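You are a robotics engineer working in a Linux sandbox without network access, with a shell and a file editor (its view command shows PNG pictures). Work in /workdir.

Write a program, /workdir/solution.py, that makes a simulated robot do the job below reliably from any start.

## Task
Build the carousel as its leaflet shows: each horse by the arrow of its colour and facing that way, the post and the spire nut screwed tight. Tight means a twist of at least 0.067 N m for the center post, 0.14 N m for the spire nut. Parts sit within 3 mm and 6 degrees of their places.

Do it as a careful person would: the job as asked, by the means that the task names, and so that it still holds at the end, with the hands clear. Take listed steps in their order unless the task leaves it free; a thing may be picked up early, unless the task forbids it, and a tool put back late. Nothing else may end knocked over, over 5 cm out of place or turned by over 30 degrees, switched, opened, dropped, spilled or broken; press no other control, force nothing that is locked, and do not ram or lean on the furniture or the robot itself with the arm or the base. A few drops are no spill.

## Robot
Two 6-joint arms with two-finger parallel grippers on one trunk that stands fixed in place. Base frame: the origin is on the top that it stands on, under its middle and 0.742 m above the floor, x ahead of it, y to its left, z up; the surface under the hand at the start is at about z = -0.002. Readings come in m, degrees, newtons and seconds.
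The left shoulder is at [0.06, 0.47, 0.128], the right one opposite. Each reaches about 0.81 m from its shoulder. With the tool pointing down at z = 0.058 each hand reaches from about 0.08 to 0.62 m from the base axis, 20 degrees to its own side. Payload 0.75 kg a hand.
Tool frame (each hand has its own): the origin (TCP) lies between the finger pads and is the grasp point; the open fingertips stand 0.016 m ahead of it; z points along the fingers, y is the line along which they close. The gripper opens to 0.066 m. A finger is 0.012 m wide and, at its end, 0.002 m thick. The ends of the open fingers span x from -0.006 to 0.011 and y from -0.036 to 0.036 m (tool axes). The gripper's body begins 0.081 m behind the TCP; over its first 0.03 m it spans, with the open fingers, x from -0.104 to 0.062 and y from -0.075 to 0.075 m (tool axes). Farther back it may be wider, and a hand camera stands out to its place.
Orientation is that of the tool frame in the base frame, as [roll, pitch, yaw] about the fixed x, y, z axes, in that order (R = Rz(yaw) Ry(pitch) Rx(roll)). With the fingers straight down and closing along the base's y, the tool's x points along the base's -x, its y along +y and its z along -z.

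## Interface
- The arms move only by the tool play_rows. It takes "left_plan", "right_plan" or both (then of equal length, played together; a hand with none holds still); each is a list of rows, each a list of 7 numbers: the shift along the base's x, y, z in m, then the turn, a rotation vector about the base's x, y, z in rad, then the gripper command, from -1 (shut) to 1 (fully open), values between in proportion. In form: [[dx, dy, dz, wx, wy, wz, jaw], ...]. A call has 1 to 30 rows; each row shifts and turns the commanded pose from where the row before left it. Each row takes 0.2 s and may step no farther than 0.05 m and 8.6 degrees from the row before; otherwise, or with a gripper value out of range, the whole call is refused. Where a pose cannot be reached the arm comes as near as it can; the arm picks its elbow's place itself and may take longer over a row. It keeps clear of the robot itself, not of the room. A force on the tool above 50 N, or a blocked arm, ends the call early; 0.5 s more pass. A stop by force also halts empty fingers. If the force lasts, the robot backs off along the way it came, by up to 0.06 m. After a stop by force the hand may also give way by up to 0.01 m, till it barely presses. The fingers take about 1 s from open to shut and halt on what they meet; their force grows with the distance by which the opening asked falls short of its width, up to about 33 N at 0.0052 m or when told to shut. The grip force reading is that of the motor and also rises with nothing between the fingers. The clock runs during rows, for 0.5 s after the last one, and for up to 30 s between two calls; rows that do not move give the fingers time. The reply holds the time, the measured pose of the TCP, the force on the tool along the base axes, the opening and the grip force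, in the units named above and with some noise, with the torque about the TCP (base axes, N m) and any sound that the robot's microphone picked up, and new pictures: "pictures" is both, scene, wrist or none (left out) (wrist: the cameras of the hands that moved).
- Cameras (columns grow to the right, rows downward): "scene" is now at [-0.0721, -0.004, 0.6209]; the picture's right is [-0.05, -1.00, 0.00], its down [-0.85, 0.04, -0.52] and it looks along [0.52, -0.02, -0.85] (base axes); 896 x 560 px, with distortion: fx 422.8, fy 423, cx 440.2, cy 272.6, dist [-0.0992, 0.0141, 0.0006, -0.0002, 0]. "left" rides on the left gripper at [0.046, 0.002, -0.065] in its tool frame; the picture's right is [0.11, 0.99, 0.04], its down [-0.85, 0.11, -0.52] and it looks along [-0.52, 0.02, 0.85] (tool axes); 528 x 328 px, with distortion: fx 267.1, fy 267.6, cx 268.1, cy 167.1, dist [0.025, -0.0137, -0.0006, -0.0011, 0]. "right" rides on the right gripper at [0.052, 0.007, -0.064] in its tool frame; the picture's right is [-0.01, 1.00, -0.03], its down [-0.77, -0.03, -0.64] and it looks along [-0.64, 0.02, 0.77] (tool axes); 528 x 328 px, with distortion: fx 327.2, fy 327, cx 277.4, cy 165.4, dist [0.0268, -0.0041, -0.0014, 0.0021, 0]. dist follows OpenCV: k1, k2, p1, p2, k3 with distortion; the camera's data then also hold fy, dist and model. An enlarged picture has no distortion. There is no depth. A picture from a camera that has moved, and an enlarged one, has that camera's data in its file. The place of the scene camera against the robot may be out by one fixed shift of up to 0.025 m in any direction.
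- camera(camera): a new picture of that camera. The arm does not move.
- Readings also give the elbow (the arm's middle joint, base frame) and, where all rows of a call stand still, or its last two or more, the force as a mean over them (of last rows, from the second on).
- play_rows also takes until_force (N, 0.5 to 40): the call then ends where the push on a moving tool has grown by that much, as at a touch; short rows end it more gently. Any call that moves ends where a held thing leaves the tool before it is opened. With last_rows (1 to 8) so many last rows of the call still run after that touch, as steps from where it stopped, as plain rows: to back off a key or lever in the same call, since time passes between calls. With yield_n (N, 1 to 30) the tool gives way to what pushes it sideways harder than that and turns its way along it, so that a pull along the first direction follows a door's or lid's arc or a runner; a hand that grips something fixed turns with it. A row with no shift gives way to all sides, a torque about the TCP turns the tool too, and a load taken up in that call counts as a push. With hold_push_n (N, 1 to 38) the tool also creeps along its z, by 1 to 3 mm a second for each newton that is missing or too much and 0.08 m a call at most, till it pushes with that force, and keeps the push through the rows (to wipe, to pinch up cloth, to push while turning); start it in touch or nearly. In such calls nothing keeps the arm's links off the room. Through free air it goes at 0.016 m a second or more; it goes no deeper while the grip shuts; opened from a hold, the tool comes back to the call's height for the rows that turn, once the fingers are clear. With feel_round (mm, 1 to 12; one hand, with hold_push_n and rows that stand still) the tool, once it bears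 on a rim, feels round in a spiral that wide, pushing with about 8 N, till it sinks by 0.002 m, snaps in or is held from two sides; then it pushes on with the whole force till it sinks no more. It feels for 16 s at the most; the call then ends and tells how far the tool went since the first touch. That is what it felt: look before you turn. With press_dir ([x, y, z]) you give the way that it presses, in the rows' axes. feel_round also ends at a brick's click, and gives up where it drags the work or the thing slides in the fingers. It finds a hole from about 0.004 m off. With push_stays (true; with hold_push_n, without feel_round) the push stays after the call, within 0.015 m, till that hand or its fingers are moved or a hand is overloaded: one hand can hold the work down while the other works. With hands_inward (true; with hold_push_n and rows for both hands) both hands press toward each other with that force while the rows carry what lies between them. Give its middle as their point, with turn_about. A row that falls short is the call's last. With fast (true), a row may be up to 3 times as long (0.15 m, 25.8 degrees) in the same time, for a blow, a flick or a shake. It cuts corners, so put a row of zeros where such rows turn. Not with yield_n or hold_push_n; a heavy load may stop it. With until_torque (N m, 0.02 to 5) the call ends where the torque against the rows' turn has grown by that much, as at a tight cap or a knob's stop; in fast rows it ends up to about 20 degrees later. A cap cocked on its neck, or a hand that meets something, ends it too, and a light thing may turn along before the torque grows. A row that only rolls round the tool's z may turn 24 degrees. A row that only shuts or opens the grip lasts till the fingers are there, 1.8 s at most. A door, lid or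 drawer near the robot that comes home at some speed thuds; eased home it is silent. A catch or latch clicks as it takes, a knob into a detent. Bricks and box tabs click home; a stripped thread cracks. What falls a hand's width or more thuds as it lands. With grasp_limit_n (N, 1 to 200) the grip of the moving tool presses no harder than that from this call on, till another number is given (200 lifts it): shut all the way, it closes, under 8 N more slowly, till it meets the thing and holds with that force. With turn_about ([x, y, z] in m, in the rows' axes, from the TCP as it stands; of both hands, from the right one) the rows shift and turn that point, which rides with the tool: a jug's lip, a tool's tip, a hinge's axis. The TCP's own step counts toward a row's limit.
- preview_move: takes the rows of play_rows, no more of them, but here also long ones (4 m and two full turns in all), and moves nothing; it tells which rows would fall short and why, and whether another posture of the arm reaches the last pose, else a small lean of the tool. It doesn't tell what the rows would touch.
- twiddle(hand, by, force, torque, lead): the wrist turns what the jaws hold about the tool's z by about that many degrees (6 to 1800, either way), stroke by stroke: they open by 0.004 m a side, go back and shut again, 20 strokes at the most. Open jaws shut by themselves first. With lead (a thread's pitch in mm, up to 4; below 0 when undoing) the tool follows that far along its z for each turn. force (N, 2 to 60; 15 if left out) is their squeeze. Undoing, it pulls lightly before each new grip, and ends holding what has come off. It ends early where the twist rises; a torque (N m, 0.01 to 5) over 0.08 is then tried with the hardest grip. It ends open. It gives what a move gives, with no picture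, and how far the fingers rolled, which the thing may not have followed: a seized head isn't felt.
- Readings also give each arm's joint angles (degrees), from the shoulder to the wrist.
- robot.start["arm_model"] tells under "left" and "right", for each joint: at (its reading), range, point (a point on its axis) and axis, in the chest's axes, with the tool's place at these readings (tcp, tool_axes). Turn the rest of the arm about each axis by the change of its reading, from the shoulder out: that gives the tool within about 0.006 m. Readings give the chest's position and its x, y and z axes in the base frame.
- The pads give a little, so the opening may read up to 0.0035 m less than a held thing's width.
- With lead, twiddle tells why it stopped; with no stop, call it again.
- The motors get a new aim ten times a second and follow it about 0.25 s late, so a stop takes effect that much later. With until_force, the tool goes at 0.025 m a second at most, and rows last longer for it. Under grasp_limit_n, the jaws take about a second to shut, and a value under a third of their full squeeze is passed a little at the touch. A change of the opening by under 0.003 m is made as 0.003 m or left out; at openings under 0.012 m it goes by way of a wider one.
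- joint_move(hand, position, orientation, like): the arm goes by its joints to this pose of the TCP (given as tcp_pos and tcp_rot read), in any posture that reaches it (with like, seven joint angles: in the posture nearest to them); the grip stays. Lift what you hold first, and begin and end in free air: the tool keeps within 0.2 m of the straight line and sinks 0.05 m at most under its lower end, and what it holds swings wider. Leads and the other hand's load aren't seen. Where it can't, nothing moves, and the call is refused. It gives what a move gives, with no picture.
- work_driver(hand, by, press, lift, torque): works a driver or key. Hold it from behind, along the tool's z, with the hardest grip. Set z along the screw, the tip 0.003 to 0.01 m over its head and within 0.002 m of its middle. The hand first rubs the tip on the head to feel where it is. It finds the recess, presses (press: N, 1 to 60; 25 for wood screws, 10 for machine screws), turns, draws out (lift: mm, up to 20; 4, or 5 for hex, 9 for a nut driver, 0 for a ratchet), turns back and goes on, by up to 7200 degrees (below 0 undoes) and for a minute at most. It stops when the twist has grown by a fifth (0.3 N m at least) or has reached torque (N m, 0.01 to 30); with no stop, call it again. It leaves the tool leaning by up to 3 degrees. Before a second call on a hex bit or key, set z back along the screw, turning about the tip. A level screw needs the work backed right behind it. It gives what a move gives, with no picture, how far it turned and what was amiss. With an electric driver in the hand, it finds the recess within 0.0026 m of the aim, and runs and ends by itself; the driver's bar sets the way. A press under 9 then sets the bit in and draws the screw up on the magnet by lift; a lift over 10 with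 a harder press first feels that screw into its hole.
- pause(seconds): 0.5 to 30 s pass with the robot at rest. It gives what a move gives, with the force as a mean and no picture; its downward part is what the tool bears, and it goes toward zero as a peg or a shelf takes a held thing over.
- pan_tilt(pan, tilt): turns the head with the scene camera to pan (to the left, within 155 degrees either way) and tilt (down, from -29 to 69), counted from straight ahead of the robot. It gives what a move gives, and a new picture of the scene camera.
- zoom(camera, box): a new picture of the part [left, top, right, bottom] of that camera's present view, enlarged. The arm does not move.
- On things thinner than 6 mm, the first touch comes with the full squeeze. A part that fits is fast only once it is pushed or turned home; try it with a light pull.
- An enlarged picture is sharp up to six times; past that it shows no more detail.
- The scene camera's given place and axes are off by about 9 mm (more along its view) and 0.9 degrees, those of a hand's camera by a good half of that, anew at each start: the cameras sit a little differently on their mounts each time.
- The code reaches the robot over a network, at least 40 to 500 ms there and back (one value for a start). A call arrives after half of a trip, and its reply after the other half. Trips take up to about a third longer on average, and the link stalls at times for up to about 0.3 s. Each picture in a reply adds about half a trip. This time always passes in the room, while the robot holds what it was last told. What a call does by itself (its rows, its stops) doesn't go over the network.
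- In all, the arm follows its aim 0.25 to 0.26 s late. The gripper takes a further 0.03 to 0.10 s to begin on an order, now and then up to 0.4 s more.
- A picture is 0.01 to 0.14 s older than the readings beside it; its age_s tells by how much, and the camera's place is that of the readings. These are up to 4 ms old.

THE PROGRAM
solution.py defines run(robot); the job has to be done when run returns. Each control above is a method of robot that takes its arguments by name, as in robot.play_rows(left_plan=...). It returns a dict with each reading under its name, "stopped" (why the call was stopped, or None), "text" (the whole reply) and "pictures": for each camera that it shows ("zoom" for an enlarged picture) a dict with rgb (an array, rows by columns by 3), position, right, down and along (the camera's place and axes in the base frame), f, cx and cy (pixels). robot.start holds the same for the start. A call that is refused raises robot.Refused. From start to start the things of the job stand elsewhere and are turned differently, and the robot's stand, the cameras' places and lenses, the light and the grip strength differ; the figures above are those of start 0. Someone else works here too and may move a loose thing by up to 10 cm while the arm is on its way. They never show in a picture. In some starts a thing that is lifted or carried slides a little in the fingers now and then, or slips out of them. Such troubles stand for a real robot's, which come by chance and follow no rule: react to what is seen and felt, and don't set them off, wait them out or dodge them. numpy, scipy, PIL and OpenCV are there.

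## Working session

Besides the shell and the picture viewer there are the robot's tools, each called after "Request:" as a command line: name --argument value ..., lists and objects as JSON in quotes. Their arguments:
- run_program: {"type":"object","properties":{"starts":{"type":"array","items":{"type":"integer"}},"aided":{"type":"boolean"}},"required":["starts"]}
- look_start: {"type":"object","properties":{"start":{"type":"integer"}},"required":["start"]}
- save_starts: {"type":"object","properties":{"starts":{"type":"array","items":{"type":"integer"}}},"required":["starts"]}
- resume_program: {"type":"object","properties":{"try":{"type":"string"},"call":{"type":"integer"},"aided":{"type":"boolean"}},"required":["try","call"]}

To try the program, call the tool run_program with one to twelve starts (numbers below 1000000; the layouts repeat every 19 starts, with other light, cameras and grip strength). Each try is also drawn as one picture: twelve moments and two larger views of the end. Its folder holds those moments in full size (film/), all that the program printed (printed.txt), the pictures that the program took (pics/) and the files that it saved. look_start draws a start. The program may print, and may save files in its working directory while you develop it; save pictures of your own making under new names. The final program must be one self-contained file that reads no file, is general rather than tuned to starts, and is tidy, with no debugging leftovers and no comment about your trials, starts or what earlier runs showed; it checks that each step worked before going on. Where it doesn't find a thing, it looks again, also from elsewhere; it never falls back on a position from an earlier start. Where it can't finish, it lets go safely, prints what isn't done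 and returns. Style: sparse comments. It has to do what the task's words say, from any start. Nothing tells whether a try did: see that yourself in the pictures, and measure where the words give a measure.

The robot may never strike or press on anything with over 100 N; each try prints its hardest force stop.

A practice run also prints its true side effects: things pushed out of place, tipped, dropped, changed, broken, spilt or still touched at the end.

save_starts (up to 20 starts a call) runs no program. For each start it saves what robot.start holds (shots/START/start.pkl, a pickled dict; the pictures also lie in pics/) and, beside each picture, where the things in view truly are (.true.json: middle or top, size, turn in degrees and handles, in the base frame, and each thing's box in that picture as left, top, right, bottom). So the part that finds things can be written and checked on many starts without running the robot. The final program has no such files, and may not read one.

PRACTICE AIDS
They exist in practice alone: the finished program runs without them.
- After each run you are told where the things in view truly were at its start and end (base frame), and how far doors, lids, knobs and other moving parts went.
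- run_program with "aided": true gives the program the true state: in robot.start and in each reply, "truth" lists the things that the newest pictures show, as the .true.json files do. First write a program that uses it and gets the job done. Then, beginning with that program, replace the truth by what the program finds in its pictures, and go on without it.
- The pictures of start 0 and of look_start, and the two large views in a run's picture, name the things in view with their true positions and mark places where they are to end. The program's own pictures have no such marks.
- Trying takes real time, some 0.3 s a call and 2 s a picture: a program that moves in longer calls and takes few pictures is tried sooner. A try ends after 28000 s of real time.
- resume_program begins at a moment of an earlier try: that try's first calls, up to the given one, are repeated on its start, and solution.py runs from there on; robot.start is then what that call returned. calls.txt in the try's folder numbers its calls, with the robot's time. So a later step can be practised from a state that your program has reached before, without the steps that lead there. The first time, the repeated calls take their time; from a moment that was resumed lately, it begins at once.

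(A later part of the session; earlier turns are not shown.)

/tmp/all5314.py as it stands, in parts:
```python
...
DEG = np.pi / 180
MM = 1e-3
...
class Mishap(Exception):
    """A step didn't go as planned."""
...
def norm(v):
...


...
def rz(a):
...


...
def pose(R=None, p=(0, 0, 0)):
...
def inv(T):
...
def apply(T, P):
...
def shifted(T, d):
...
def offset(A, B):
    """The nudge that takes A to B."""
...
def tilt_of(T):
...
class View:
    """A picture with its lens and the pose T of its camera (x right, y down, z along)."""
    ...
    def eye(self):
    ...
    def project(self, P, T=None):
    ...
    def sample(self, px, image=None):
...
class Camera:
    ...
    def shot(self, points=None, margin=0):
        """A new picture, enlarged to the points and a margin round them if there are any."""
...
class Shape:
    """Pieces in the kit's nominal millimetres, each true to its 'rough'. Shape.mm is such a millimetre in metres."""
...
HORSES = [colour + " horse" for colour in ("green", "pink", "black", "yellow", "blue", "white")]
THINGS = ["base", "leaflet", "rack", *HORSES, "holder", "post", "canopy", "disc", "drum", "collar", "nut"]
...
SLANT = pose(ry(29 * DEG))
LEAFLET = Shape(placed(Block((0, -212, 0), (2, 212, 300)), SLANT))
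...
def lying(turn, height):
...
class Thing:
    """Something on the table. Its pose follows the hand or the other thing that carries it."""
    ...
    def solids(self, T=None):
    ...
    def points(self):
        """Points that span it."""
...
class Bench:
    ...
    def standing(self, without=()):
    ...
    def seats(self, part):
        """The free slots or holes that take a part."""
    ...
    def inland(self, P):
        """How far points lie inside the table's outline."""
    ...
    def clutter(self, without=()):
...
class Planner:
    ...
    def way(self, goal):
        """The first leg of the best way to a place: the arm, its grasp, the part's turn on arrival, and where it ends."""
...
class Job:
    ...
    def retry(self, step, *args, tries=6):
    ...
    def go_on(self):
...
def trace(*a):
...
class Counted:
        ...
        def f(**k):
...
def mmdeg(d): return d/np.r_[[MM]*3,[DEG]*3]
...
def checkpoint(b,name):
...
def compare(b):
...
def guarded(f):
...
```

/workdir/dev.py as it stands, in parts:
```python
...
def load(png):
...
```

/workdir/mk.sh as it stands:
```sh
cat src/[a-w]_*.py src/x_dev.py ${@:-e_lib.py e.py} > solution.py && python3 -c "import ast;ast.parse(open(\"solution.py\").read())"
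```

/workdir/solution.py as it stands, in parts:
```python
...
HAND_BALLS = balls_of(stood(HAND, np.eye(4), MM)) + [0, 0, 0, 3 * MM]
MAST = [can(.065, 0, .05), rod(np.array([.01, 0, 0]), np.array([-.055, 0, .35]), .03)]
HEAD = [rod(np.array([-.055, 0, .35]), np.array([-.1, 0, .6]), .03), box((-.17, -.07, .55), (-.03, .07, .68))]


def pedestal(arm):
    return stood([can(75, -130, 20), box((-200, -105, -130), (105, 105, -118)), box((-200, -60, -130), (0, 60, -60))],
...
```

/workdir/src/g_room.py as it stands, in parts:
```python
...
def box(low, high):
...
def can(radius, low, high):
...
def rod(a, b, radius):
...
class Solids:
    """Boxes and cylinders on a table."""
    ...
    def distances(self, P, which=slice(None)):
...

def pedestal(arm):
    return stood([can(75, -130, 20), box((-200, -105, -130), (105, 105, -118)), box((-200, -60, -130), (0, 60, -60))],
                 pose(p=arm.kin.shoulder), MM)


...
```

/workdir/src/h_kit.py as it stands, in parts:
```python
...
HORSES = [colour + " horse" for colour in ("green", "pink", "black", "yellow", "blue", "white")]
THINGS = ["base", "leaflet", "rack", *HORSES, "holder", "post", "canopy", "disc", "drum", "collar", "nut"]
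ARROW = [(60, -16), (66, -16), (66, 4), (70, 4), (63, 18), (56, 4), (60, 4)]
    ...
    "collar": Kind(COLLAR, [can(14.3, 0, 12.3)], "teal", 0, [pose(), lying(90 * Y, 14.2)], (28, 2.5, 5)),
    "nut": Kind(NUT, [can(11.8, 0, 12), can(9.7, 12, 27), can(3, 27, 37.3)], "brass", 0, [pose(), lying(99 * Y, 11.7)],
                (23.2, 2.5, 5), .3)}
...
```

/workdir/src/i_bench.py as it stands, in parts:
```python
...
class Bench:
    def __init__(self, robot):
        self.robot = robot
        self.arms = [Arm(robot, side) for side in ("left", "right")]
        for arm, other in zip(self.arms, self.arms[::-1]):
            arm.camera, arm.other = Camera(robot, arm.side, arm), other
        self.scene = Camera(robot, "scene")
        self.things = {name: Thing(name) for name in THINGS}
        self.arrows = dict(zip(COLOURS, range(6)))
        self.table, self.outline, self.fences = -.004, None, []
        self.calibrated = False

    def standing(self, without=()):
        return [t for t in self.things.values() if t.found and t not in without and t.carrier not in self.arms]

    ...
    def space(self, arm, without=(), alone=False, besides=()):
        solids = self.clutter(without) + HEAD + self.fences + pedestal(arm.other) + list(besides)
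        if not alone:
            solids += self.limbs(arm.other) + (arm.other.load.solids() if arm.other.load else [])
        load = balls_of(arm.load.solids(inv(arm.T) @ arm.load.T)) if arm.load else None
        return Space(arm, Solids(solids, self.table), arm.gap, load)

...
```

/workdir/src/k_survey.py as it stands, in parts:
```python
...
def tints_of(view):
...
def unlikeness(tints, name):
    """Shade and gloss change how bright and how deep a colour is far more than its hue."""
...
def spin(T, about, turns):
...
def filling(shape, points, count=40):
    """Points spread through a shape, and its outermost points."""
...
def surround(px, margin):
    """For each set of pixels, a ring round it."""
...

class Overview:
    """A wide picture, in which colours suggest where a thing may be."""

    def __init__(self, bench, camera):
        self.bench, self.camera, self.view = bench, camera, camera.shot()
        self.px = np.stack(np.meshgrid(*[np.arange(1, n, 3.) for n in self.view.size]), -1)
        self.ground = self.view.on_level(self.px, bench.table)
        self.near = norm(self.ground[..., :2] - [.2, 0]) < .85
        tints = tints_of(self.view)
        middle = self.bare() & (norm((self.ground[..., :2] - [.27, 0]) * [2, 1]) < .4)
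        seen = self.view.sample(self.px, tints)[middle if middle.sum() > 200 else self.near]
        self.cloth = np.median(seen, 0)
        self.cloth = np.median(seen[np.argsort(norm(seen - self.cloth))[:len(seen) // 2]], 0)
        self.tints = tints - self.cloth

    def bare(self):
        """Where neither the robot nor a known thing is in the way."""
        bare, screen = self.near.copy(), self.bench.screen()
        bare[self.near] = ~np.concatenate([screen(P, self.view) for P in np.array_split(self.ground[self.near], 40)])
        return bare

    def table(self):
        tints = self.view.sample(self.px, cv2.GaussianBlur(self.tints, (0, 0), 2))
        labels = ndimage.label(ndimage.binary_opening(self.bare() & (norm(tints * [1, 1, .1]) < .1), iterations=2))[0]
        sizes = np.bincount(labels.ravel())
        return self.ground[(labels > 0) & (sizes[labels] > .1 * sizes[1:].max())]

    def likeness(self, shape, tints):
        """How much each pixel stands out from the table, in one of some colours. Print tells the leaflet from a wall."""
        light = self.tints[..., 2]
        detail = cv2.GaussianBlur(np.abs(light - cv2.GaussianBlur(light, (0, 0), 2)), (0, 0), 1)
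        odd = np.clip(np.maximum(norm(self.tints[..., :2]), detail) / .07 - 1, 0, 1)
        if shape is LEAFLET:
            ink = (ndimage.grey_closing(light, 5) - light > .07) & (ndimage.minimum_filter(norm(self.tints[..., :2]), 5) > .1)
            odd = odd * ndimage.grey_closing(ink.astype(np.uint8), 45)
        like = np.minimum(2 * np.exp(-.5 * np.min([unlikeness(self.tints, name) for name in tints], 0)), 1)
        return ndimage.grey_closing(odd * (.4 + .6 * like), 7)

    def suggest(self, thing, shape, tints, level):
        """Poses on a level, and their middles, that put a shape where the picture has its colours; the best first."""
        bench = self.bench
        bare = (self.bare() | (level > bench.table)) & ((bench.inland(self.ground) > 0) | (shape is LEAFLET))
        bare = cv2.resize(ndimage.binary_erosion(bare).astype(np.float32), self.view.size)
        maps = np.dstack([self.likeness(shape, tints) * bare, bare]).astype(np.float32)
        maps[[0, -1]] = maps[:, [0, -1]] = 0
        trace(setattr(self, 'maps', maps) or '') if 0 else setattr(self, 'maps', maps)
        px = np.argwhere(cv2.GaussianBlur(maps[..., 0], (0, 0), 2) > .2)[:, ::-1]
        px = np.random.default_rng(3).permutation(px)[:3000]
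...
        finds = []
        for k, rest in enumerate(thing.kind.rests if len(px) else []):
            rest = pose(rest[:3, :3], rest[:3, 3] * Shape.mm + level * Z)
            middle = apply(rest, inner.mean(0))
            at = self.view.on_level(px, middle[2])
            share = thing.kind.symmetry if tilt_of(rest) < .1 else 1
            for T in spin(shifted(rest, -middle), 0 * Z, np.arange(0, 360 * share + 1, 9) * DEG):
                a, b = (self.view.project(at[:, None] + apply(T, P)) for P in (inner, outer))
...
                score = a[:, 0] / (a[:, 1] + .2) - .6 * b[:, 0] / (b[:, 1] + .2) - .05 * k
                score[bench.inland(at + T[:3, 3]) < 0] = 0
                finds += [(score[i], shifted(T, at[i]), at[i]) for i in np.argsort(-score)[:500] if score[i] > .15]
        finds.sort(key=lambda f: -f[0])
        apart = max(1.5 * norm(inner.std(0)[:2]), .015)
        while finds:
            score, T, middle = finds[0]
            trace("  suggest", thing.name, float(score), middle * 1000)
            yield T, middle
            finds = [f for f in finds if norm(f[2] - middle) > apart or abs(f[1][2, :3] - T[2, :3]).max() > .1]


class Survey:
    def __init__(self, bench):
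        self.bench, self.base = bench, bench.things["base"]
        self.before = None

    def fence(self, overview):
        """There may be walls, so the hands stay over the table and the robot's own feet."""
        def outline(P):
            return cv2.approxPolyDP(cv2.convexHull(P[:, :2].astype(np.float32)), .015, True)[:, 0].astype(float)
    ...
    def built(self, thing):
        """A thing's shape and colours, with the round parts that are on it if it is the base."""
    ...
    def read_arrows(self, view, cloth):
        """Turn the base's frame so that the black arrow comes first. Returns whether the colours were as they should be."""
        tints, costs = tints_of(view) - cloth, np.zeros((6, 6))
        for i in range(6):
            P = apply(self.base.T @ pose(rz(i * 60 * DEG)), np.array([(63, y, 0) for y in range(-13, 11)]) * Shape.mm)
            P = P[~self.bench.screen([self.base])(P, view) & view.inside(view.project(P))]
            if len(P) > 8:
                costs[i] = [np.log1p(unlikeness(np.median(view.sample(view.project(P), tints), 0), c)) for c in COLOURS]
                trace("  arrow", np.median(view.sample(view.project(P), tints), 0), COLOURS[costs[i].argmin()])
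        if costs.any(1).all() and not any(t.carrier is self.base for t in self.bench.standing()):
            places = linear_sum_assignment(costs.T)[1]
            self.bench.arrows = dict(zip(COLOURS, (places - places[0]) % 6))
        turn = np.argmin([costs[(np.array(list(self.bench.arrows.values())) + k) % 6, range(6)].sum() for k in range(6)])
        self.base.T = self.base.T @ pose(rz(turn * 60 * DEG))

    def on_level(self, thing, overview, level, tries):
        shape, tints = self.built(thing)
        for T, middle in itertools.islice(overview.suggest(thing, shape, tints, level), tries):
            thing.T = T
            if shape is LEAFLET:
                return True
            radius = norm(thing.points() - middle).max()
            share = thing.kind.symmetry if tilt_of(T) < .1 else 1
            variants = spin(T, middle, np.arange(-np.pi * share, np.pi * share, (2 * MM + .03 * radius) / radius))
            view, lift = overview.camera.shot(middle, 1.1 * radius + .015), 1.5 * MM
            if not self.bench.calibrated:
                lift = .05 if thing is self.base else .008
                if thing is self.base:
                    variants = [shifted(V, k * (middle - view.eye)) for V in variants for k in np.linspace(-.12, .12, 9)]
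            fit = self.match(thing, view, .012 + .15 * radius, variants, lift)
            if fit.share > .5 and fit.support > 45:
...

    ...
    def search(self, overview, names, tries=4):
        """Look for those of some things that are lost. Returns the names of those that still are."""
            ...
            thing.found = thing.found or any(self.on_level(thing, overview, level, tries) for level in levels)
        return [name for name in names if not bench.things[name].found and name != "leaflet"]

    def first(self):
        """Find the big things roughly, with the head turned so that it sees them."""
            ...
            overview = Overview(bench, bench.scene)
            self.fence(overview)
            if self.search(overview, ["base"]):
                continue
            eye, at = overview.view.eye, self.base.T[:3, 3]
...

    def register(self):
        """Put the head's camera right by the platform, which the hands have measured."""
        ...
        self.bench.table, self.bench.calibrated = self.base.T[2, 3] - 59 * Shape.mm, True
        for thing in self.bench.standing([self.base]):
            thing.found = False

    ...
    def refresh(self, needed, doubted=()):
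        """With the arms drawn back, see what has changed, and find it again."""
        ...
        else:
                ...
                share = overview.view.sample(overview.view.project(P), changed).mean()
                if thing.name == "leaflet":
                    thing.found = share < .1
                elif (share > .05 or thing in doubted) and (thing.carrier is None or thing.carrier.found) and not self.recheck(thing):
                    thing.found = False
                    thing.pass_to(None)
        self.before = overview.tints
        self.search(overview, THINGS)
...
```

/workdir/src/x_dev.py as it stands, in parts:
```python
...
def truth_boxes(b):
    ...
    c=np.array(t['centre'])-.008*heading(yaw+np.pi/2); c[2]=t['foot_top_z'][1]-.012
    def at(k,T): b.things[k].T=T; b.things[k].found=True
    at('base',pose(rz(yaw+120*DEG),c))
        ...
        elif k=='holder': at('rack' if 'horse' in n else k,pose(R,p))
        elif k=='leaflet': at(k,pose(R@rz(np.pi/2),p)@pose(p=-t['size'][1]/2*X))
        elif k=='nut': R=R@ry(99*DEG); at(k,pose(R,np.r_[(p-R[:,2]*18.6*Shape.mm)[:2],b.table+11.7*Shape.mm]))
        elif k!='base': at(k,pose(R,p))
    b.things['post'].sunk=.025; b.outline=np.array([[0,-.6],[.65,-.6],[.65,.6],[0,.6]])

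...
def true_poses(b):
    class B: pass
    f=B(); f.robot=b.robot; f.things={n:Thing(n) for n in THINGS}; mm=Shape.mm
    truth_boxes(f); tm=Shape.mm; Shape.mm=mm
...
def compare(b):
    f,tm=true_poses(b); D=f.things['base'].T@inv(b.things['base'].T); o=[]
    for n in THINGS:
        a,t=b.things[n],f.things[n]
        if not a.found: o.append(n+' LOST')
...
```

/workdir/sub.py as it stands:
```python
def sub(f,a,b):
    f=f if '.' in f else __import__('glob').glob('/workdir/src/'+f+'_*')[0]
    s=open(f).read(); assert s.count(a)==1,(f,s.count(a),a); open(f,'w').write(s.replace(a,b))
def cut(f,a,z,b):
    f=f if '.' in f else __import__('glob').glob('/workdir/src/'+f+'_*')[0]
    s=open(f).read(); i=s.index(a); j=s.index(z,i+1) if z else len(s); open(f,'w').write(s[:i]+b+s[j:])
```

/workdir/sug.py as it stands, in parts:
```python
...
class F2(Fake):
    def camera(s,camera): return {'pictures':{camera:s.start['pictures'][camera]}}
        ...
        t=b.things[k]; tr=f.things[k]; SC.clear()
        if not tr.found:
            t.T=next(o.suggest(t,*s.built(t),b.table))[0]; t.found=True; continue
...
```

View /workdir/v/a.png

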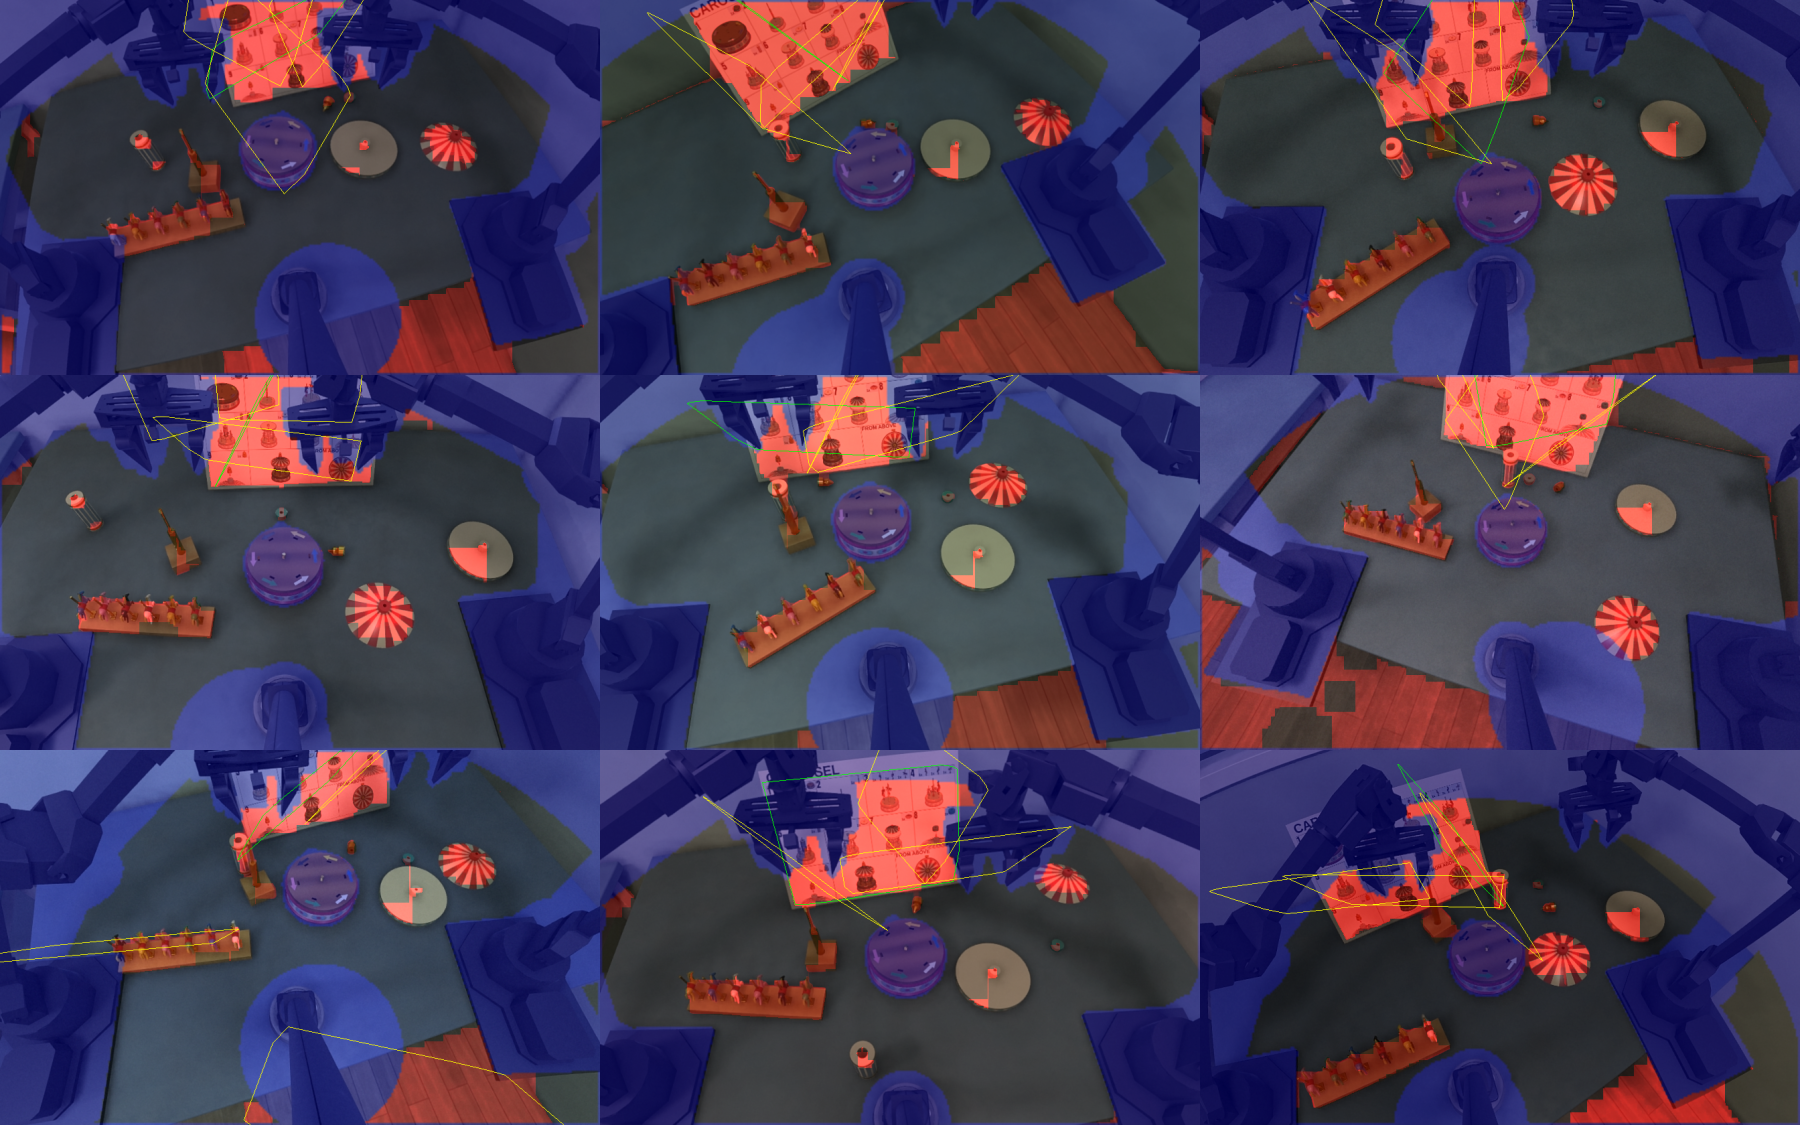

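```bash
cd /workdir && python3 - <<'E'
from sub import *
cut('g',"MAST =","def pedestal",'''MAST = [can(.065, 0, .05), rod(np.array([.01, 0, 0]), np.array([-.055, 0, .35]), .03)]
HEAD = [rod(np.array([-.055, 0, .35]), np.array([-.1, 0, .6]), .03), box((-.17, -.07, .55), (-.03, .07, .68))]


''')
cut('k','class Overview','class Survey','''class Overview:
    """A wide picture, in which colours suggest where a thing may be."""

    def __init__(self, bench, camera):
        self.bench, self.camera, self.view = bench, camera, camera.shot()
        self.px = np.stack(np.meshgrid(*[np.arange(1, n, 3.) for n in self.view.size]), -1)
        self.ground = self.view.on_level(self.px, bench.table)
        self.near = norm(self.ground[..., :2] - [.2, 0]) < .85
        tints = tints_of(self.view)
        middle = self.bare() & (norm((self.ground[..., :2] - [.27, 0]) * [2, 1]) < .4)
        seen = self.view.sample(self.px, tints)[middle if middle.sum() > 200 else self.near]
        self.cloth = np.median(seen, 0)
        self.cloth = np.median(seen[np.argsort(norm(seen - self.cloth))[:len(seen) // 2]], 0)
        self.tints = tints - self.cloth
        self.light, self.chroma = self.tints[..., 2], norm(self.tints[..., :2])
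        detail = cv2.GaussianBlur(np.abs(self.light - cv2.GaussianBlur(self.light, (0, 0), 2)), (0, 0), 1)
        self.odd = np.clip(np.maximum(self.chroma, detail) / .07 - 1, 0, 1)

    def bare(self):
        """Where neither the robot nor a known thing is in the way."""
        screen, rays = self.bench.screen(), self.ground - self.view.eye
        return ~np.array([screen(P, self.view) for P in self.view.eye + rays / np.maximum(norm(rays)[..., None] / 1.2, 1)])

    def table(self):
        tints = self.view.sample(self.px, cv2.GaussianBlur(self.tints, (0, 0), 2))
        labels = ndimage.label(ndimage.binary_opening(self.near & (norm(tints * [1, 1, .14]) < .1), iterations=2))[0]
        sizes = np.bincount(labels.ravel())
        return self.ground[(labels > 0) & (sizes[labels] > .1 * sizes[1:].max())]

    def likeness(self, tints):
        """How much each pixel stands out from the table, in one of some colours."""
        like = np.minimum(2 * np.exp(-.5 * np.min([unlikeness(self.tints, name) for name in tints], 0)), 1)
        return ndimage.grey_closing(self.odd * (.4 + .6 * like), 7)

    def masked(self, image, mask):
        mask = cv2.resize(ndimage.binary_erosion(mask).astype(np.float32), self.view.size)
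        return np.dstack([image * mask, mask]).astype(np.float32)

    def leaflet(self):
        """The pose in which a board of about the leaflet's size covers most print and least else, or None."""
        ink = (ndimage.grey_closing(self.light, 5) - self.light > .07) & (ndimage.minimum_filter(self.chroma, 5) > .1)
        page = ndimage.maximum_filter(ndimage.grey_closing(ink, 45), 13) * self.likeness(["cream"])
        gains = self.masked(page - .6, self.bare())
        board = apply(SLANT, [(0, y, z) for z in np.arange(15, 300, 30) for y in np.linspace(-197, 197, 14)]) * MM
        random, best = np.random.default_rng(4), np.array([.25, 0, 0, 1])
        for wide in np.r_[1, 1, 1, .4 * .7 ** np.arange(9)]:
            tried = np.vstack([best, best + wide * random.uniform(-1, 1, (1000, 4)) * [.5, .4, .8, .3]])
            tried[:, 3] = tried[:, 3].clip(.92, 1.08)
            poses = [pose(rz(np.arctan2(y, x) + turn), (x, y, self.bench.table)) for x, y, turn, _ in tried]
            px = self.view.project([apply(T, board * size) for T, size in zip(poses, tried[:, 3])])
            areas = np.maximum(np.linalg.det(px[:, [13, -1]] - px[:, :1]), 0)
            scores = self.view.sample(px, gains)[..., 0].mean(1) * np.minimum(areas, 1e5)
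            best = tried[scores.argmax()]
        return poses[scores.argmax()] if scores.max() > 1500 else None

    def suggest(self, thing, shape, tints, level):
        """Poses on a level, and their middles, that put a shape where the picture has its colours; the best first."""
        bench = self.bench
        maps = self.masked(self.likeness(tints), (self.bare() | (level > bench.table)) & (bench.inland(self.ground) > 0))
        px = np.argwhere(cv2.GaussianBlur(maps[..., 0], (0, 0), 2) > .2)[:, ::-1]
        px = np.random.default_rng(3).permutation(px)[:3000]
        inner, outer = filling(shape, apply(inv(thing.T), thing.points()))
        finds = []
        for k, rest in enumerate(thing.kind.rests if len(px) else []):
            rest = pose(rest[:3, :3], rest[:3, 3] * Shape.mm + level * Z)
            middle = apply(rest, inner.mean(0))
            at = self.view.on_level(px, middle[2])
            share = thing.kind.symmetry if tilt_of(rest) < .1 else 1
            for T in spin(shifted(rest, -middle), 0 * Z, np.arange(0, 360 * share + 1, 9) * DEG):
                a, b = (self.view.project(at[:, None] + apply(T, P)) for P in (inner, outer))
                a, b = (self.view.sample(px, maps).mean(1) for px in (np.hstack([a, surround(b, -2)]), surround(b, 5)))
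                score = a[:, 0] / (a[:, 1] + .2) - .6 * b[:, 0] / (b[:, 1] + .2) - .05 * k
                score[bench.inland(at) < 0] = 0
                finds += [(score[i], shifted(T, at[i]), at[i]) for i in np.argsort(-score)[:500] if score[i] > .15]
        finds.sort(key=lambda f: -f[0])
        apart = max(1.5 * norm(inner.std(0)[:2]), .015)
        while finds:
            score, T, middle = finds[0]
            trace("  suggest", thing.name, float(score), middle * 1000)
            yield T, middle
            finds = [f for f in finds if norm(f[2] - middle) > apart or abs(f[1][2, :3] - T[2, :3]).max() > .1]


''')
sub('k',"""            if shape is LEAFLET:
                return True
""","")
sub('k',"""        shape, tints = self.built(thing)
        for T, middle""","""        if thing.name == "leaflet":
            T = overview.leaflet() if overview.camera is self.bench.scene else None
            thing.T = thing.T if T is None else T
            return T is not None
        shape, tints = self.built(thing)
        for T, middle""")
sub('h',"[pose(), lying(99 * Y, 11.7)]","[lying(99 * Y, 11.7), pose()]")
s=open('sug.py').read()
s=s.replace("        if not tr.found:","""        if k=='leaflet':
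            t.found=s.on_level(t,o,0,0); out.append('L'+(str(mmdeg(offset(np.eye(4),inv(tr.T)@t.T))[[0,1,5]].round()) if t.found and tr.found else str(t.found))); continue
        if not tr.found:""")
open('sug.py','w').write(s)
E
(python3 sug.py $(seq 0 18) > /tmp/o1 2>&1 &  python3 sug.py $(seq 19 37) > /tmp/o2 2>&1; wait); cat /tmp/o1 /tmp/o2 | sed -E 's/ +/ /g'
```

```text
0 L[-3. 34. -3.] | RACK | can 14 0.76 9s
1 L[-7. 5. 2.] | rac 17 0.67 | dru 11 0.40 8s
2 L[-1. -7. 4.] | rac 15 0.62 10s
3 L[-7. 5. -2.] | dru 5 0.35 10s
4 L[-3. 0. -2.] | rac 14 0.64 10s
5 L[-12. 13. 1.] 7s
6 L[2. 5. 2.] | rac 14 0.68 8s
7 L[ 7. -15. 4.] 8s
8 L[-9. 8. 2.] | rac 16 0.63 10s
9 L[ -2. -17. 4.] | rac 17 0.61 | col 13 0.81 12s
10 L[-8. -2. -1.] | dru 17 0.61 12s
11 L[-11. 3. 0.] | rac 14 0.62 8s
12 LTrue 9s
13 L[-4. 12. -2.] | dru 8 0.29 | nut! 4 0.71 6s
14 LTrue | rac 20 0.61 | DRUM 12s
15 LTrue | rac 14 0.64 11s
16 L[-6. -1. 1.] | rac 28 0.63 13s
17 L[ -5. -16. 2.] | rac 15 0.68 7s
18 L[ 4. 20. 0.] | rac 13 0.64 6s
19 L[ -2. -12. -0.] 8s
20 L[ 4. -27. 4.] | rac 16 0.71 | dru 14 0.35 | nut 13 0.68 7s
21 L[ 17. -23. 12.] | dru!! 5 0.49 10s
22 LTrue | rac 13 0.66 | dru! 4 0.37 7s
23 L[ 4. -16. 3.] | rac 16 0.64 10s
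24 L[-8. 11. -0.] | dru! 4 0.41 8s
25 L[-11. 7. 1.] 7s
26 L[ 22. -18. 5.] | dru 21 0.51 7s
27 L[ 5. 39. -3.] | rac 15 0.64 | dru!! 8 0.39 6s
28 L[1. 4. 0.] | rac 15 0.67 8s
29 L[-6. 5. 1.] | rac 16 0.70 9s
30 L[-13. -1. -0.] | rac 19 0.56 8s
31 bas 13 0.68 | LTrue 9s
32 L[-7. 1. -1.] | rac 13 0.58 | nut! 4 0.66 12s
33 LFalse | rac 20 0.60 | CANOPY | dru!!!! 7 0.44 13s
34 LTrue | rac 15 0.61 10s
35 L[-5. 11. 4.] 10s
36 L[-6. -0. 2.] 7s
37 L[ 36. -20. 14.] 11s
```

```bash
cd /workdir && python3 - <<'E'
from sub import *
cut('k','        for wide in np.r_[1, 1, 1,','    def suggest','''        for wide in np.r_[1, 1, 1, .5 * .85 ** np.arange(22)]:
            tried = np.vstack([best, best + wide * random.uniform(-1, 1, (800, 4)) * [.5, .4, 1.2, .4]])
            tried[:, 3] = tried[:, 3].clip(.92, 1.08)
            poses = [pose(rz(np.arctan2(y, x) + turn), (x, y, self.bench.table)) for x, y, turn, _ in tried]
            P = np.array([apply(T, board * size) for T, size in zip(poses, tried[:, 3])])
            rays, normals = P - self.view.eye, np.cross(P[:, [13]] - P[:, :1], P[:, [-1]] - P[:, :1])
            areas = np.maximum(np.sum(rays * normals, 2), 0) / norm(rays) ** 3
            scores = np.mean(self.view.sample(self.view.project(P), gains)[..., 0] * areas, 1)
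            best = tried[scores.argmax()]
        return poses[scores.argmax()] if scores.max() > .006 else None

''')
sub('k',"        px = np.argwhere(cv2.GaussianBlur(maps","        trace(setattr(self, 'maps', maps)) if 0 else setattr(self, 'maps', maps)\n        px = np.argwhere(cv2.GaussianBlur(maps")
E
K=rack python3 sug.py 0 16 37 21 26 27; cp v/a.png v/b.png;  K=drum python3 sug.py 14 33 21; python3 -c "
import cv2,numpy as np
cv2.imwrite('v/a.png',np.vstack([cv2.imread('v/b.png')[:375],cv2.imread('v/a.png')]))"
```

```text
0 L[ -1. -12.  -5.] | RACK | can 14 0.76 8s
16 L[-1. -1. -1.] 12s
37 L[20. 14.  5.] 9s
21 L[ -2. -12.  -0.] 10s
26 L[-6.  5.  1.] | dru 21 0.51 9s
27 L[-2. 10.  0.] | rac 15 0.63 | dru 5 0.34 8s
14 LTrue | can 15 0.77 | dru! 3 0.47 13s
33 LFalse | rac 20 0.60 | CANOPY | dru!!!! 7 0.44 14s
21 L[ -2. -12.  -0.] 13s
```

View /workdir/v/a.png

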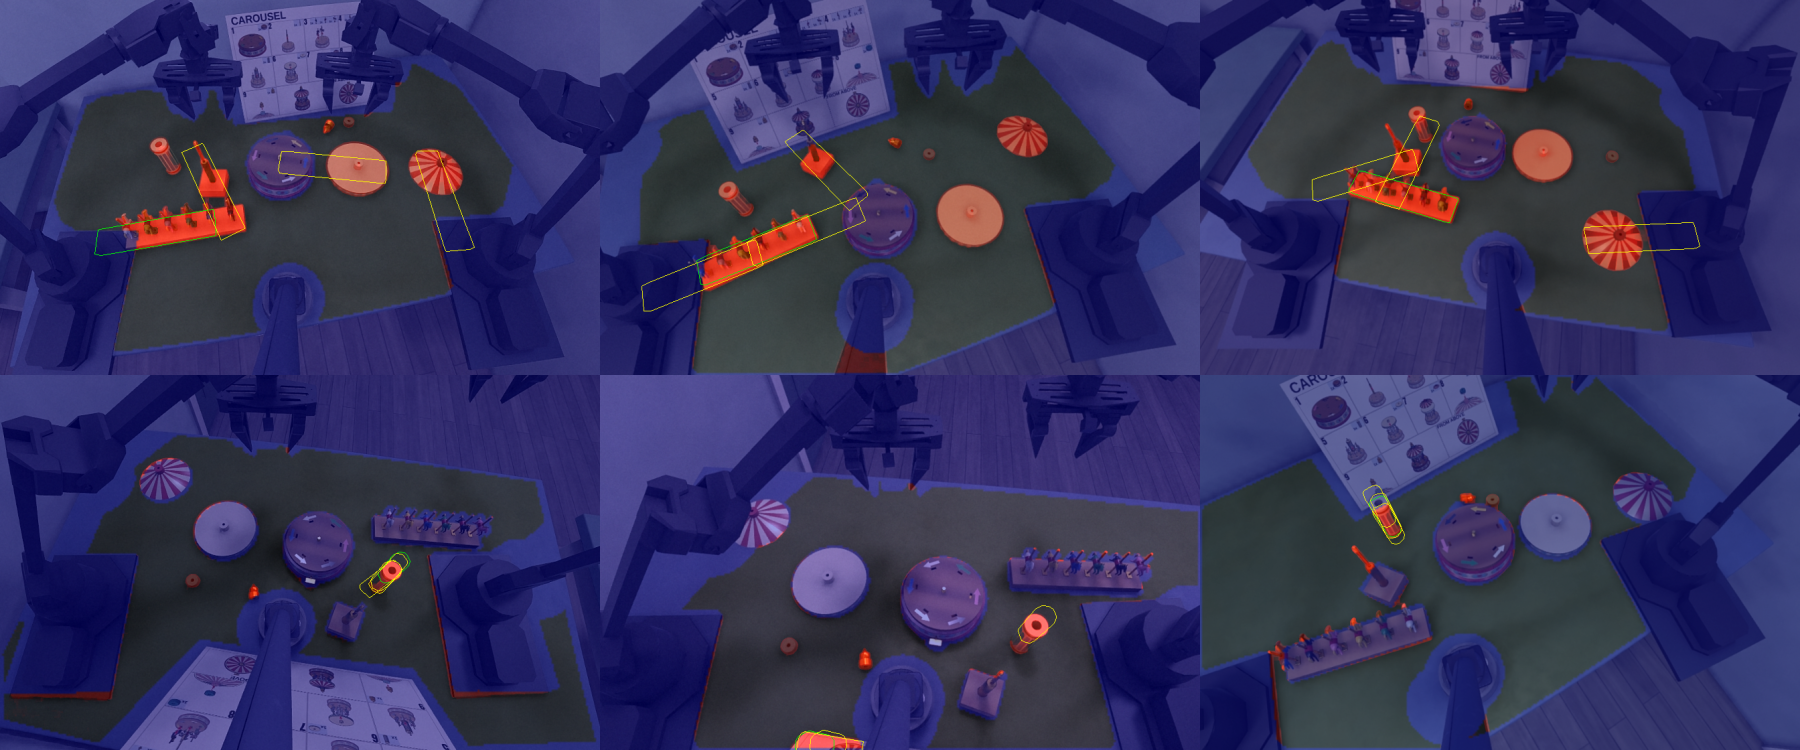

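```bash
cd /workdir && python3 - <<'E'
from sub import *
sub('k',"        trace(setattr(self, 'maps', maps)) if 0 else setattr(self, 'maps', maps)\n","")
sub('k',"a[:, 0] / (a[:, 1] + .2) - .6 * b[:, 0] / (b[:, 1] + .2) - .05 * k","a[:, 0] / (a[:, 1] + .35) - .6 * b[:, 0] / (b[:, 1] + .35) - .07 * k")
sub('k',"> .006 else None","> .012 else None")
cut('k',"        while finds:","class Survey",'''        solids = Solids(bench.clutter([bench.things["leaflet"]]) + [s for arm in bench.arms for s in pedestal(arm)])
        while finds:
            score, T, middle = finds.pop(0)
            if solids.distances(apply(T, outer)).min() > -.012:
                trace("  suggest", thing.name, float(score), middle * 1000)
                yield T, middle
                finds = [f for f in finds if norm(f[2] - middle) > apart or abs(f[1][2, :3] - T[2, :3]).max() > .1]


''')
sub('k',"""        if thing.name == "leaflet":
            T = overview.leaflet() if overview.camera is self.bench.scene else None
            thing.T = thing.T if T is None else T
            return T is not None
""","")
sub('k',' and name != "leaflet"]',']')
sub('k','''"""Turn the base's frame so that the black arrow comes first. Returns whether the colours were as they should be."""''','''"""Note the order of the arrows' colours, and turn the base's frame so that black comes first."""''')
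cut('k',"    def first(self)","    def register",'''    def turn_head(self, pan, tilt):
        self.bench.scene.lens = View(self.bench.robot.pan_tilt(pan=pan, tilt=tilt)["pictures"]["scene"])

    def find_leaflet(self, overview):
        leaflet, known = self.bench.leaflet, self.bench.leaflet.found
        leaflet.found = False
        T = overview.leaflet()
        leaflet.T, leaflet.found = (leaflet.T, known) if T is None else (T, True)
        return leaflet.found

    def first(self):
        """Find the big things roughly, and leave the head turned so that it sees them."""
        bench, post = self.bench, self.bench.things["post"]
        ahead = bench.robot.start["head pan, tilt"]
        for turn in (ahead, (0, 48), (0, 69), (90, 69), (-90, 69)):
            self.turn_head(*turn)
            if self.find_leaflet(Overview(bench, bench.scene)):
                break
        for turn in (ahead, (0, 60), (-25, 58), (25, 58), (0, 69)):
            self.turn_head(*turn)
            for thing in bench.things.values():
                thing.found = False
            overview = Overview(bench, bench.scene)
            self.fence(overview)
            if self.search(overview, ["base"]):
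                continue
            eye, at = overview.view.eye, self.base.T[:3, 3]
            scale = (eye[2] - bench.table) / (eye[2] - at[2] + 59 * Shape.mm)
            self.base.T, Shape.mm = shifted(self.base.T, (scale - 1) * (at - eye)), Shape.mm * scale
            if len(self.search(overview, ["disc", "canopy", "rack", "holder"])) < 2 and bench.seats(post):
                post.T, post.found = bench.seats(post)[0].T, True
                return
        raise Mishap("the kit isn't in sight")

''')
sub('k',"""        for thing in self.bench.standing([self.base]):
            thing.found = False""","""        for thing in self.bench.things.values():
            thing.found = thing is self.base
        self.bench.leaflet.T = scene.T @ inv(view.T) @ self.bench.leaflet.T""")
sub('k',"""            self.fence(overview)
        else:""","""            self.fence(overview)
            self.find_leaflet(overview)
        else:""")
sub('k',"""                if thing.name == "leaflet":
                    thing.found = share < .1
""","""                if thing is bench.leaflet:
                    if share > .1:
                        self.find_leaflet(overview)
""")
sub('h','THINGS = ["base", "leaflet", "rack", *HORSES, "holder", "post", "canopy", "disc", "drum", "collar", "nut"]','THINGS = ["base", "disc", "canopy", "rack", *HORSES, "holder", "post", "drum", "collar", "nut"]')
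sub('i',"        self.arrows =",'        self.leaflet = Thing("leaflet")\n        self.arrows =')
sub('i',"for t in self.things.values() if t.found","for t in [*self.things.values(), self.leaflet] if t.found")
sub('i',"Solids(solids, self.table), arm.gap","Solids(solids, self.table + .09 * (not self.calibrated)), arm.gap")
sub('x',"f.things={n:Thing(n) for n in THINGS}","f.things={n:Thing(n) for n in THINGS+['leaflet']}")
sub('x',"    for n in THINGS:\n        a,t=b.things[n],","    for n in THINGS+['leaflet']:\n        a,t=b.things.get(n,b.leaflet),")
sub('x',"    def at(k,T): b.things[k].T=T; b.things[k].found=True","    def at(k,T): t=b.things.get(k) or b.leaflet; t.T=T; t.found=True")
E
python3 -c "
import pickle; print([k for k in pickle.load(open('/workdir/shots/3/start.pkl','rb'))])"
cat > e.py <<'E'
def run(robot):
    j=Job(Counted(robot))
    def f():
        j.retry(j.prepare,tries=2); checkpoint(j,'cal')
        j.survey.refresh([]); compare(j.bench); checkpoint(j,'seen')
        j.go_on()
    guarded(f); print(j.done)
E
sh mk.sh
```

```text
['stopped', 'text', 'time_s', 'left_tcp_pos', 'left_tcp_rot', 'left_force', 'left_torque', 'left_finger_gap', 'left_finger_force', 'left_joint angles', 'left_elbow', 'right_tcp_pos', 'right_tcp_rot', 'right_force', 'right_torque', 'right_finger_gap', 'right_finger_force', 'right_joint angles', 'right_elbow', 'chest position', 'chest axes', 'head pan, tilt', 'pictures', 'arm_model']
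```

Request:
run_program --starts '[11,33,0]' --aided true

```text
start 11: the program ran to its end; ended at 13 s after 6 calls; force stops 0; side effects: none; picture: runs/031_start11/film.png
truly, at the start (base frame, m): carousel base middle [0.28, -0.094, 0.029], turned -79.0 degrees; white carousel horse middle [0.124, 0.061, 0.052], turned 12.0 degrees; blue carousel horse middle [0.095, 0.204, 0.052], turned 12.0 degrees; yellow carousel horse middle [0.114, 0.109, 0.052], turned 12.0 degrees; black carousel horse middle [0.105, 0.156, 0.052], turned 12.0 degrees; pink carousel horse middle [0.075, 0.299, 0.052], turned 12.0 degrees; green carousel horse middle [0.085, 0.251, 0.052], turned 12.0 degrees; mirror drum middle [0.446, -0.178, 0.047], turned 52.0 degrees; ceiling disc middle [0.302, -0.522, 0.01], turned 113.0 degrees; striped canopy middle [0.236, -0.27, 0.015], turned 66.0 degrees; canopy collar middle [0.48, -0.305, -0.002], turned 140.0 degrees; center post middle [0.404, 0.0, 0.09], turned -179.0 degrees; spire nut middle [0.388, -0.297, 0.003], turned 81.0 degrees; post holder middle [0.404, 0.0, 0.008], turned -66.0 degrees; carousel leaflet middle [0.576, 0.06, 0.131], turned -76.0 degrees; horse holder middle [0.098, 0.18, 0.002], turned -78.0 degrees
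truly, at the end (base frame, m): carousel base middle [0.28, -0.094, 0.029], turned -79.0 degrees; white carousel horse middle [0.124, 0.061, 0.052], turned 12.0 degrees; blue carousel horse middle [0.095, 0.204, 0.052], turned 12.0 degrees; yellow carousel horse middle [0.114, 0.109, 0.052], turned 12.0 degrees; black carousel horse middle [0.105, 0.156, 0.052], turned 12.0 degrees; pink carousel horse middle [0.075, 0.299, 0.052], turned 12.0 degrees; green carousel horse middle [0.085, 0.251, 0.052], turned 12.0 degrees; mirror drum middle [0.446, -0.178, 0.047], turned 52.0 degrees; ceiling disc middle [0.302, -0.522, 0.01], turned 113.0 degrees; striped canopy middle [0.236, -0.27, 0.015], turned 66.0 degrees; canopy collar middle [0.48, -0.305, -0.002], turned 140.0 degrees; center post middle [0.404, 0.0, 0.09], turned -179.0 degrees; spire nut middle [0.388, -0.297, 0.003], turned 81.0 degrees
~~~~~~~~~~^^^^^^^^^^^^^^^^^^^^^^^^^^^^^^^^^^^^^^^^^^^^^^^^^^^^^
  File "solution.py", line 1425, in suggest
    solids = Solids(bench.clutter([bench.things["leaflet"]]) + [s for arm in bench.arms for s in pedestal(arm)])
                                   ~~~~~~~~~~~~^^^^^^^^^^^
KeyError: 'leaflet'

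[]

start 33: the program ran to its end; ended at 23 s after 10 calls; force stops 0; side effects: none; picture: runs/031_start33/film.png
truly, at the start (base frame, m): carousel base middle [0.174, -0.08, 0.028], turned 77.0 degrees; white carousel horse middle [0.237, -0.252, 0.049], turned 175.0 degrees; blue carousel horse middle [0.229, -0.341, 0.049], turned 175.0 degrees; yellow carousel horse middle [0.233, -0.296, 0.049], turned 177.0 degrees; black carousel horse middle [0.222, -0.43, 0.049], turned 175.0 degrees; pink carousel horse middle [0.218, -0.475, 0.049], turned 175.0 degrees; green carousel horse middle [0.225, -0.386, 0.049], turned 173.0 degrees; mirror drum middle [0.093, -0.223, 0.044], turned -112.0 degrees; ceiling disc middle [0.236, 0.145, 0.01], turned 78.0 degrees; striped canopy middle [0.403, 0.333, 0.015], turned 33.0 degrees; canopy collar middle [0.102, 0.212, -0.001], turned -102.0 degrees; center post middle [0.005, -0.136, 0.084], turned 48.0 degrees; spire nut middle [0.076, 0.066, 0.004], turned 6.0 degrees; horse holder middle [0.229, -0.364, 0.002], turned 85.0 degrees; post holder middle [0.005, -0.136, 0.008], turned 68.0 degrees
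truly, at the end (base frame, m): carousel base middle [0.174, -0.08, 0.028], turned 77.0 degrees; white carousel horse middle [0.237, -0.252, 0.049], turned 175.0 degrees; blue carousel horse middle [0.229, -0.341, 0.049], turned 175.0 degrees; yellow carousel horse middle [0.233, -0.296, 0.049], turned 177.0 degrees; black carousel horse middle [0.222, -0.43, 0.049], turned 175.0 degrees; pink carousel horse middle [0.218, -0.475, 0.049], turned 175.0 degrees; green carousel horse middle [0.225, -0.386, 0.049], turned 173.0 degrees; mirror drum middle [0.093, -0.223, 0.044], turned -112.0 degrees; ceiling disc middle [0.236, 0.145, 0.01], turned 78.0 degrees; striped canopy middle [0.403, 0.333, 0.015], turned 33.0 degrees; canopy collar middle [0.102, 0.212, -0.001], turned -102.0 degrees; center post middle [0.005, -0.136, 0.084], turned 48.0 degrees; spire nut middle [0.076, 0.066, 0.004], turned 6.0 degrees; horse holder middle [0.229, -0.364, 0.002], turned 85.0 degrees
~~~~~~~~~~^^^^^^^^^^^^^^^^^^^^^^^^^^^^^^^^^^^^^^^^^^^^^^^^^^^^^
  File "solution.py", line 1425, in suggest
    solids = Solids(bench.clutter([bench.things["leaflet"]]) + [s for arm in bench.arms for s in pedestal(arm)])
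                                   ~~~~~~~~~~~~^^^^^^^^^^^
KeyError: 'leaflet'

[]

start 0: the program ran to its end; ended at 13 s after 6 calls; force stops 0; side effects: none; picture: runs/031_start0/film.png
truly, at the start (base frame, m): carousel base middle [0.336, 0.009, 0.034], turned -102.0 degrees; white carousel horse middle [0.153, 0.357, 0.056], turned 9.0 degrees; blue carousel horse middle [0.183, 0.171, 0.056], turned 9.0 degrees; yellow carousel horse middle [0.161, 0.311, 0.056], turned 9.0 degrees; black carousel horse middle [0.19, 0.124, 0.056], turned 9.0 degrees; pink carousel horse middle [0.168, 0.264, 0.056], turned 9.0 degrees; green carousel horse middle [0.175, 0.217, 0.056], turned 9.0 degrees; mirror drum middle [0.35, 0.308, 0.051], turned -136.0 degrees; ceiling disc middle [0.325, -0.194, 0.015], turned -78.0 degrees; striped canopy middle [0.317, -0.417, 0.021], turned 33.0 degrees; canopy collar middle [0.494, -0.195, 0.004], turned 9.0 degrees; center post middle [0.289, 0.183, 0.093], turned 150.0 degrees; spire nut middle [0.469, -0.127, 0.009], turned 145.0 degrees; post holder middle [0.289, 0.183, 0.014], turned -92.0 degrees; horse holder middle [0.17, 0.24, 0.008], turned -81.0 degrees; carousel leaflet middle [0.632, -0.068, 0.127], turned -80.0 degrees
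truly, at the end (base frame, m): carousel base middle [0.336, 0.009, 0.034], turned -102.0 degrees; white carousel horse middle [0.153, 0.357, 0.056], turned 9.0 degrees; blue carousel horse middle [0.183, 0.171, 0.056], turned 9.0 degrees; yellow carousel horse middle [0.161, 0.311, 0.056], turned 9.0 degrees; black carousel horse middle [0.19, 0.124, 0.056], turned 9.0 degrees; pink carousel horse middle [0.168, 0.264, 0.056], turned 9.0 degrees; green carousel horse middle [0.175, 0.217, 0.056], turned 9.0 degrees; mirror drum middle [0.35, 0.308, 0.051], turned -136.0 degrees; ceiling disc middle [0.325, -0.194, 0.015], turned -78.0 degrees; striped canopy middle [0.317, -0.417, 0.021], turned 33.0 degrees; canopy collar middle [0.494, -0.195, 0.004], turned 9.0 degrees; center post middle [0.289, 0.183, 0.093], turned 150.0 degrees; spire nut middle [0.469, -0.127, 0.009], turned 145.0 degrees; horse holder middle [0.17, 0.24, 0.008], turned -81.0 degrees; post holder middle [0.289, 0.183, 0.014], turned -92.0 degrees
~~~~~~~~~~^^^^^^^^^^^^^^^^^^^^^^^^^^^^^^^^^^^^^^^^^^^^^^^^^^^^^
  File "solution.py", line 1425, in suggest
    solids = Solids(bench.clutter([bench.things["leaflet"]]) + [s for arm in bench.arms for s in pedestal(arm)])
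                                   ~~~~~~~~~~~~^^^^^^^^^^^
KeyError: 'leaflet'

[]
```

```bash
cd /workdir && sed -i 's/bench.things\["leaflet"\]/bench.leaflet/' src/k_survey.py && grep -n '"leaflet"' src/[a-w]* ; sh mk.sh; python3 -m pyflakes solution.py 2>&1 | head -3
```

```text
src/h_kit.py:70:    "leaflet": Kind(LEAFLET, [(SLANT @ pose(p=(22, 0, 155)), np.array([32, 240, 175]), False)], "cream", 1),
src/i_bench.py:25:        self.leaflet = Thing("leaflet")
python3.13: No module named pyflakes
```

Request:
run_program --starts '[0]' --aided true

```text
start 0: the program ran to its end; ended at 601 s after 336 calls; force stops 0; side effects: none; picture: runs/032_start0/film.png
truly, at the start (base frame, m): carousel base middle [0.336, 0.009, 0.034], turned -102.0 degrees; white carousel horse middle [0.153, 0.357, 0.056], turned 9.0 degrees; blue carousel horse middle [0.183, 0.171, 0.056], turned 9.0 degrees; yellow carousel horse middle [0.161, 0.311, 0.056], turned 9.0 degrees; black carousel horse middle [0.19, 0.124, 0.056], turned 9.0 degrees; pink carousel horse middle [0.168, 0.264, 0.056], turned 9.0 degrees; green carousel horse middle [0.175, 0.217, 0.056], turned 9.0 degrees; mirror drum middle [0.35, 0.308, 0.051], turned -136.0 degrees; ceiling disc middle [0.325, -0.194, 0.015], turned -78.0 degrees; striped canopy middle [0.317, -0.417, 0.021], turned 33.0 degrees; canopy collar middle [0.494, -0.195, 0.004], turned 9.0 degrees; center post middle [0.289, 0.183, 0.093], turned 150.0 degrees; spire nut middle [0.469, -0.127, 0.009], turned 145.0 degrees; post holder middle [0.289, 0.183, 0.014], turned -92.0 degrees; horse holder middle [0.17, 0.24, 0.008], turned -81.0 degrees; carousel leaflet middle [0.632, -0.068, 0.127], turned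 -80.0 degrees
truly, at the end (base frame, m): carousel base middle [0.34, -0.009, 0.034], turned -150.0 degrees; white carousel horse middle [0.153, 0.357, 0.056], turned 9.0 degrees; blue carousel horse middle [0.183, 0.171, 0.056], turned 9.0 degrees; yellow carousel horse middle [0.161, 0.311, 0.056], turned 9.0 degrees; black carousel horse middle [0.19, 0.124, 0.056], turned 9.0 degrees; pink carousel horse middle [0.168, 0.264, 0.056], turned 9.0 degrees; green carousel horse middle [0.175, 0.217, 0.056], turned 9.0 degrees; mirror drum middle [0.35, 0.308, 0.051], turned -136.0 degrees; ceiling disc middle [0.325, -0.194, 0.015], turned -78.0 degrees; striped canopy middle [0.317, -0.417, 0.021], turned 33.0 degrees; center post middle [0.336, -0.002, 0.147], turned -148.0 degrees; spire nut middle [0.469, -0.127, 0.009], turned 145.0 degrees; carousel leaflet middle [0.632, -0.068, 0.127], turned -80.0 degrees; post holder middle [0.289, 0.184, 0.014], turned -92.0 degrees; horse holder middle [0.17, 0.24, 0.008], turned -81.0 degrees
Trying again: the base isn't where it was.
Trying again: the base isn't where it was.
Trying again: the base isn't where it was.
Trying again: the base isn't where it was.
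Trying again: the base isn't where it was.
[1])
                   ~~~~~~~~~~~^^^^^^^^^^
  File "solution.py", line 1797, in gauge
    views = self.views(self.cameras + list(more), part.points())
  File "solution.py", line 1787, in views
    raise Mishap(f"the {holder.name} isn't where it was")
<run_path>.Mishap: the base isn't where it was

[]
```

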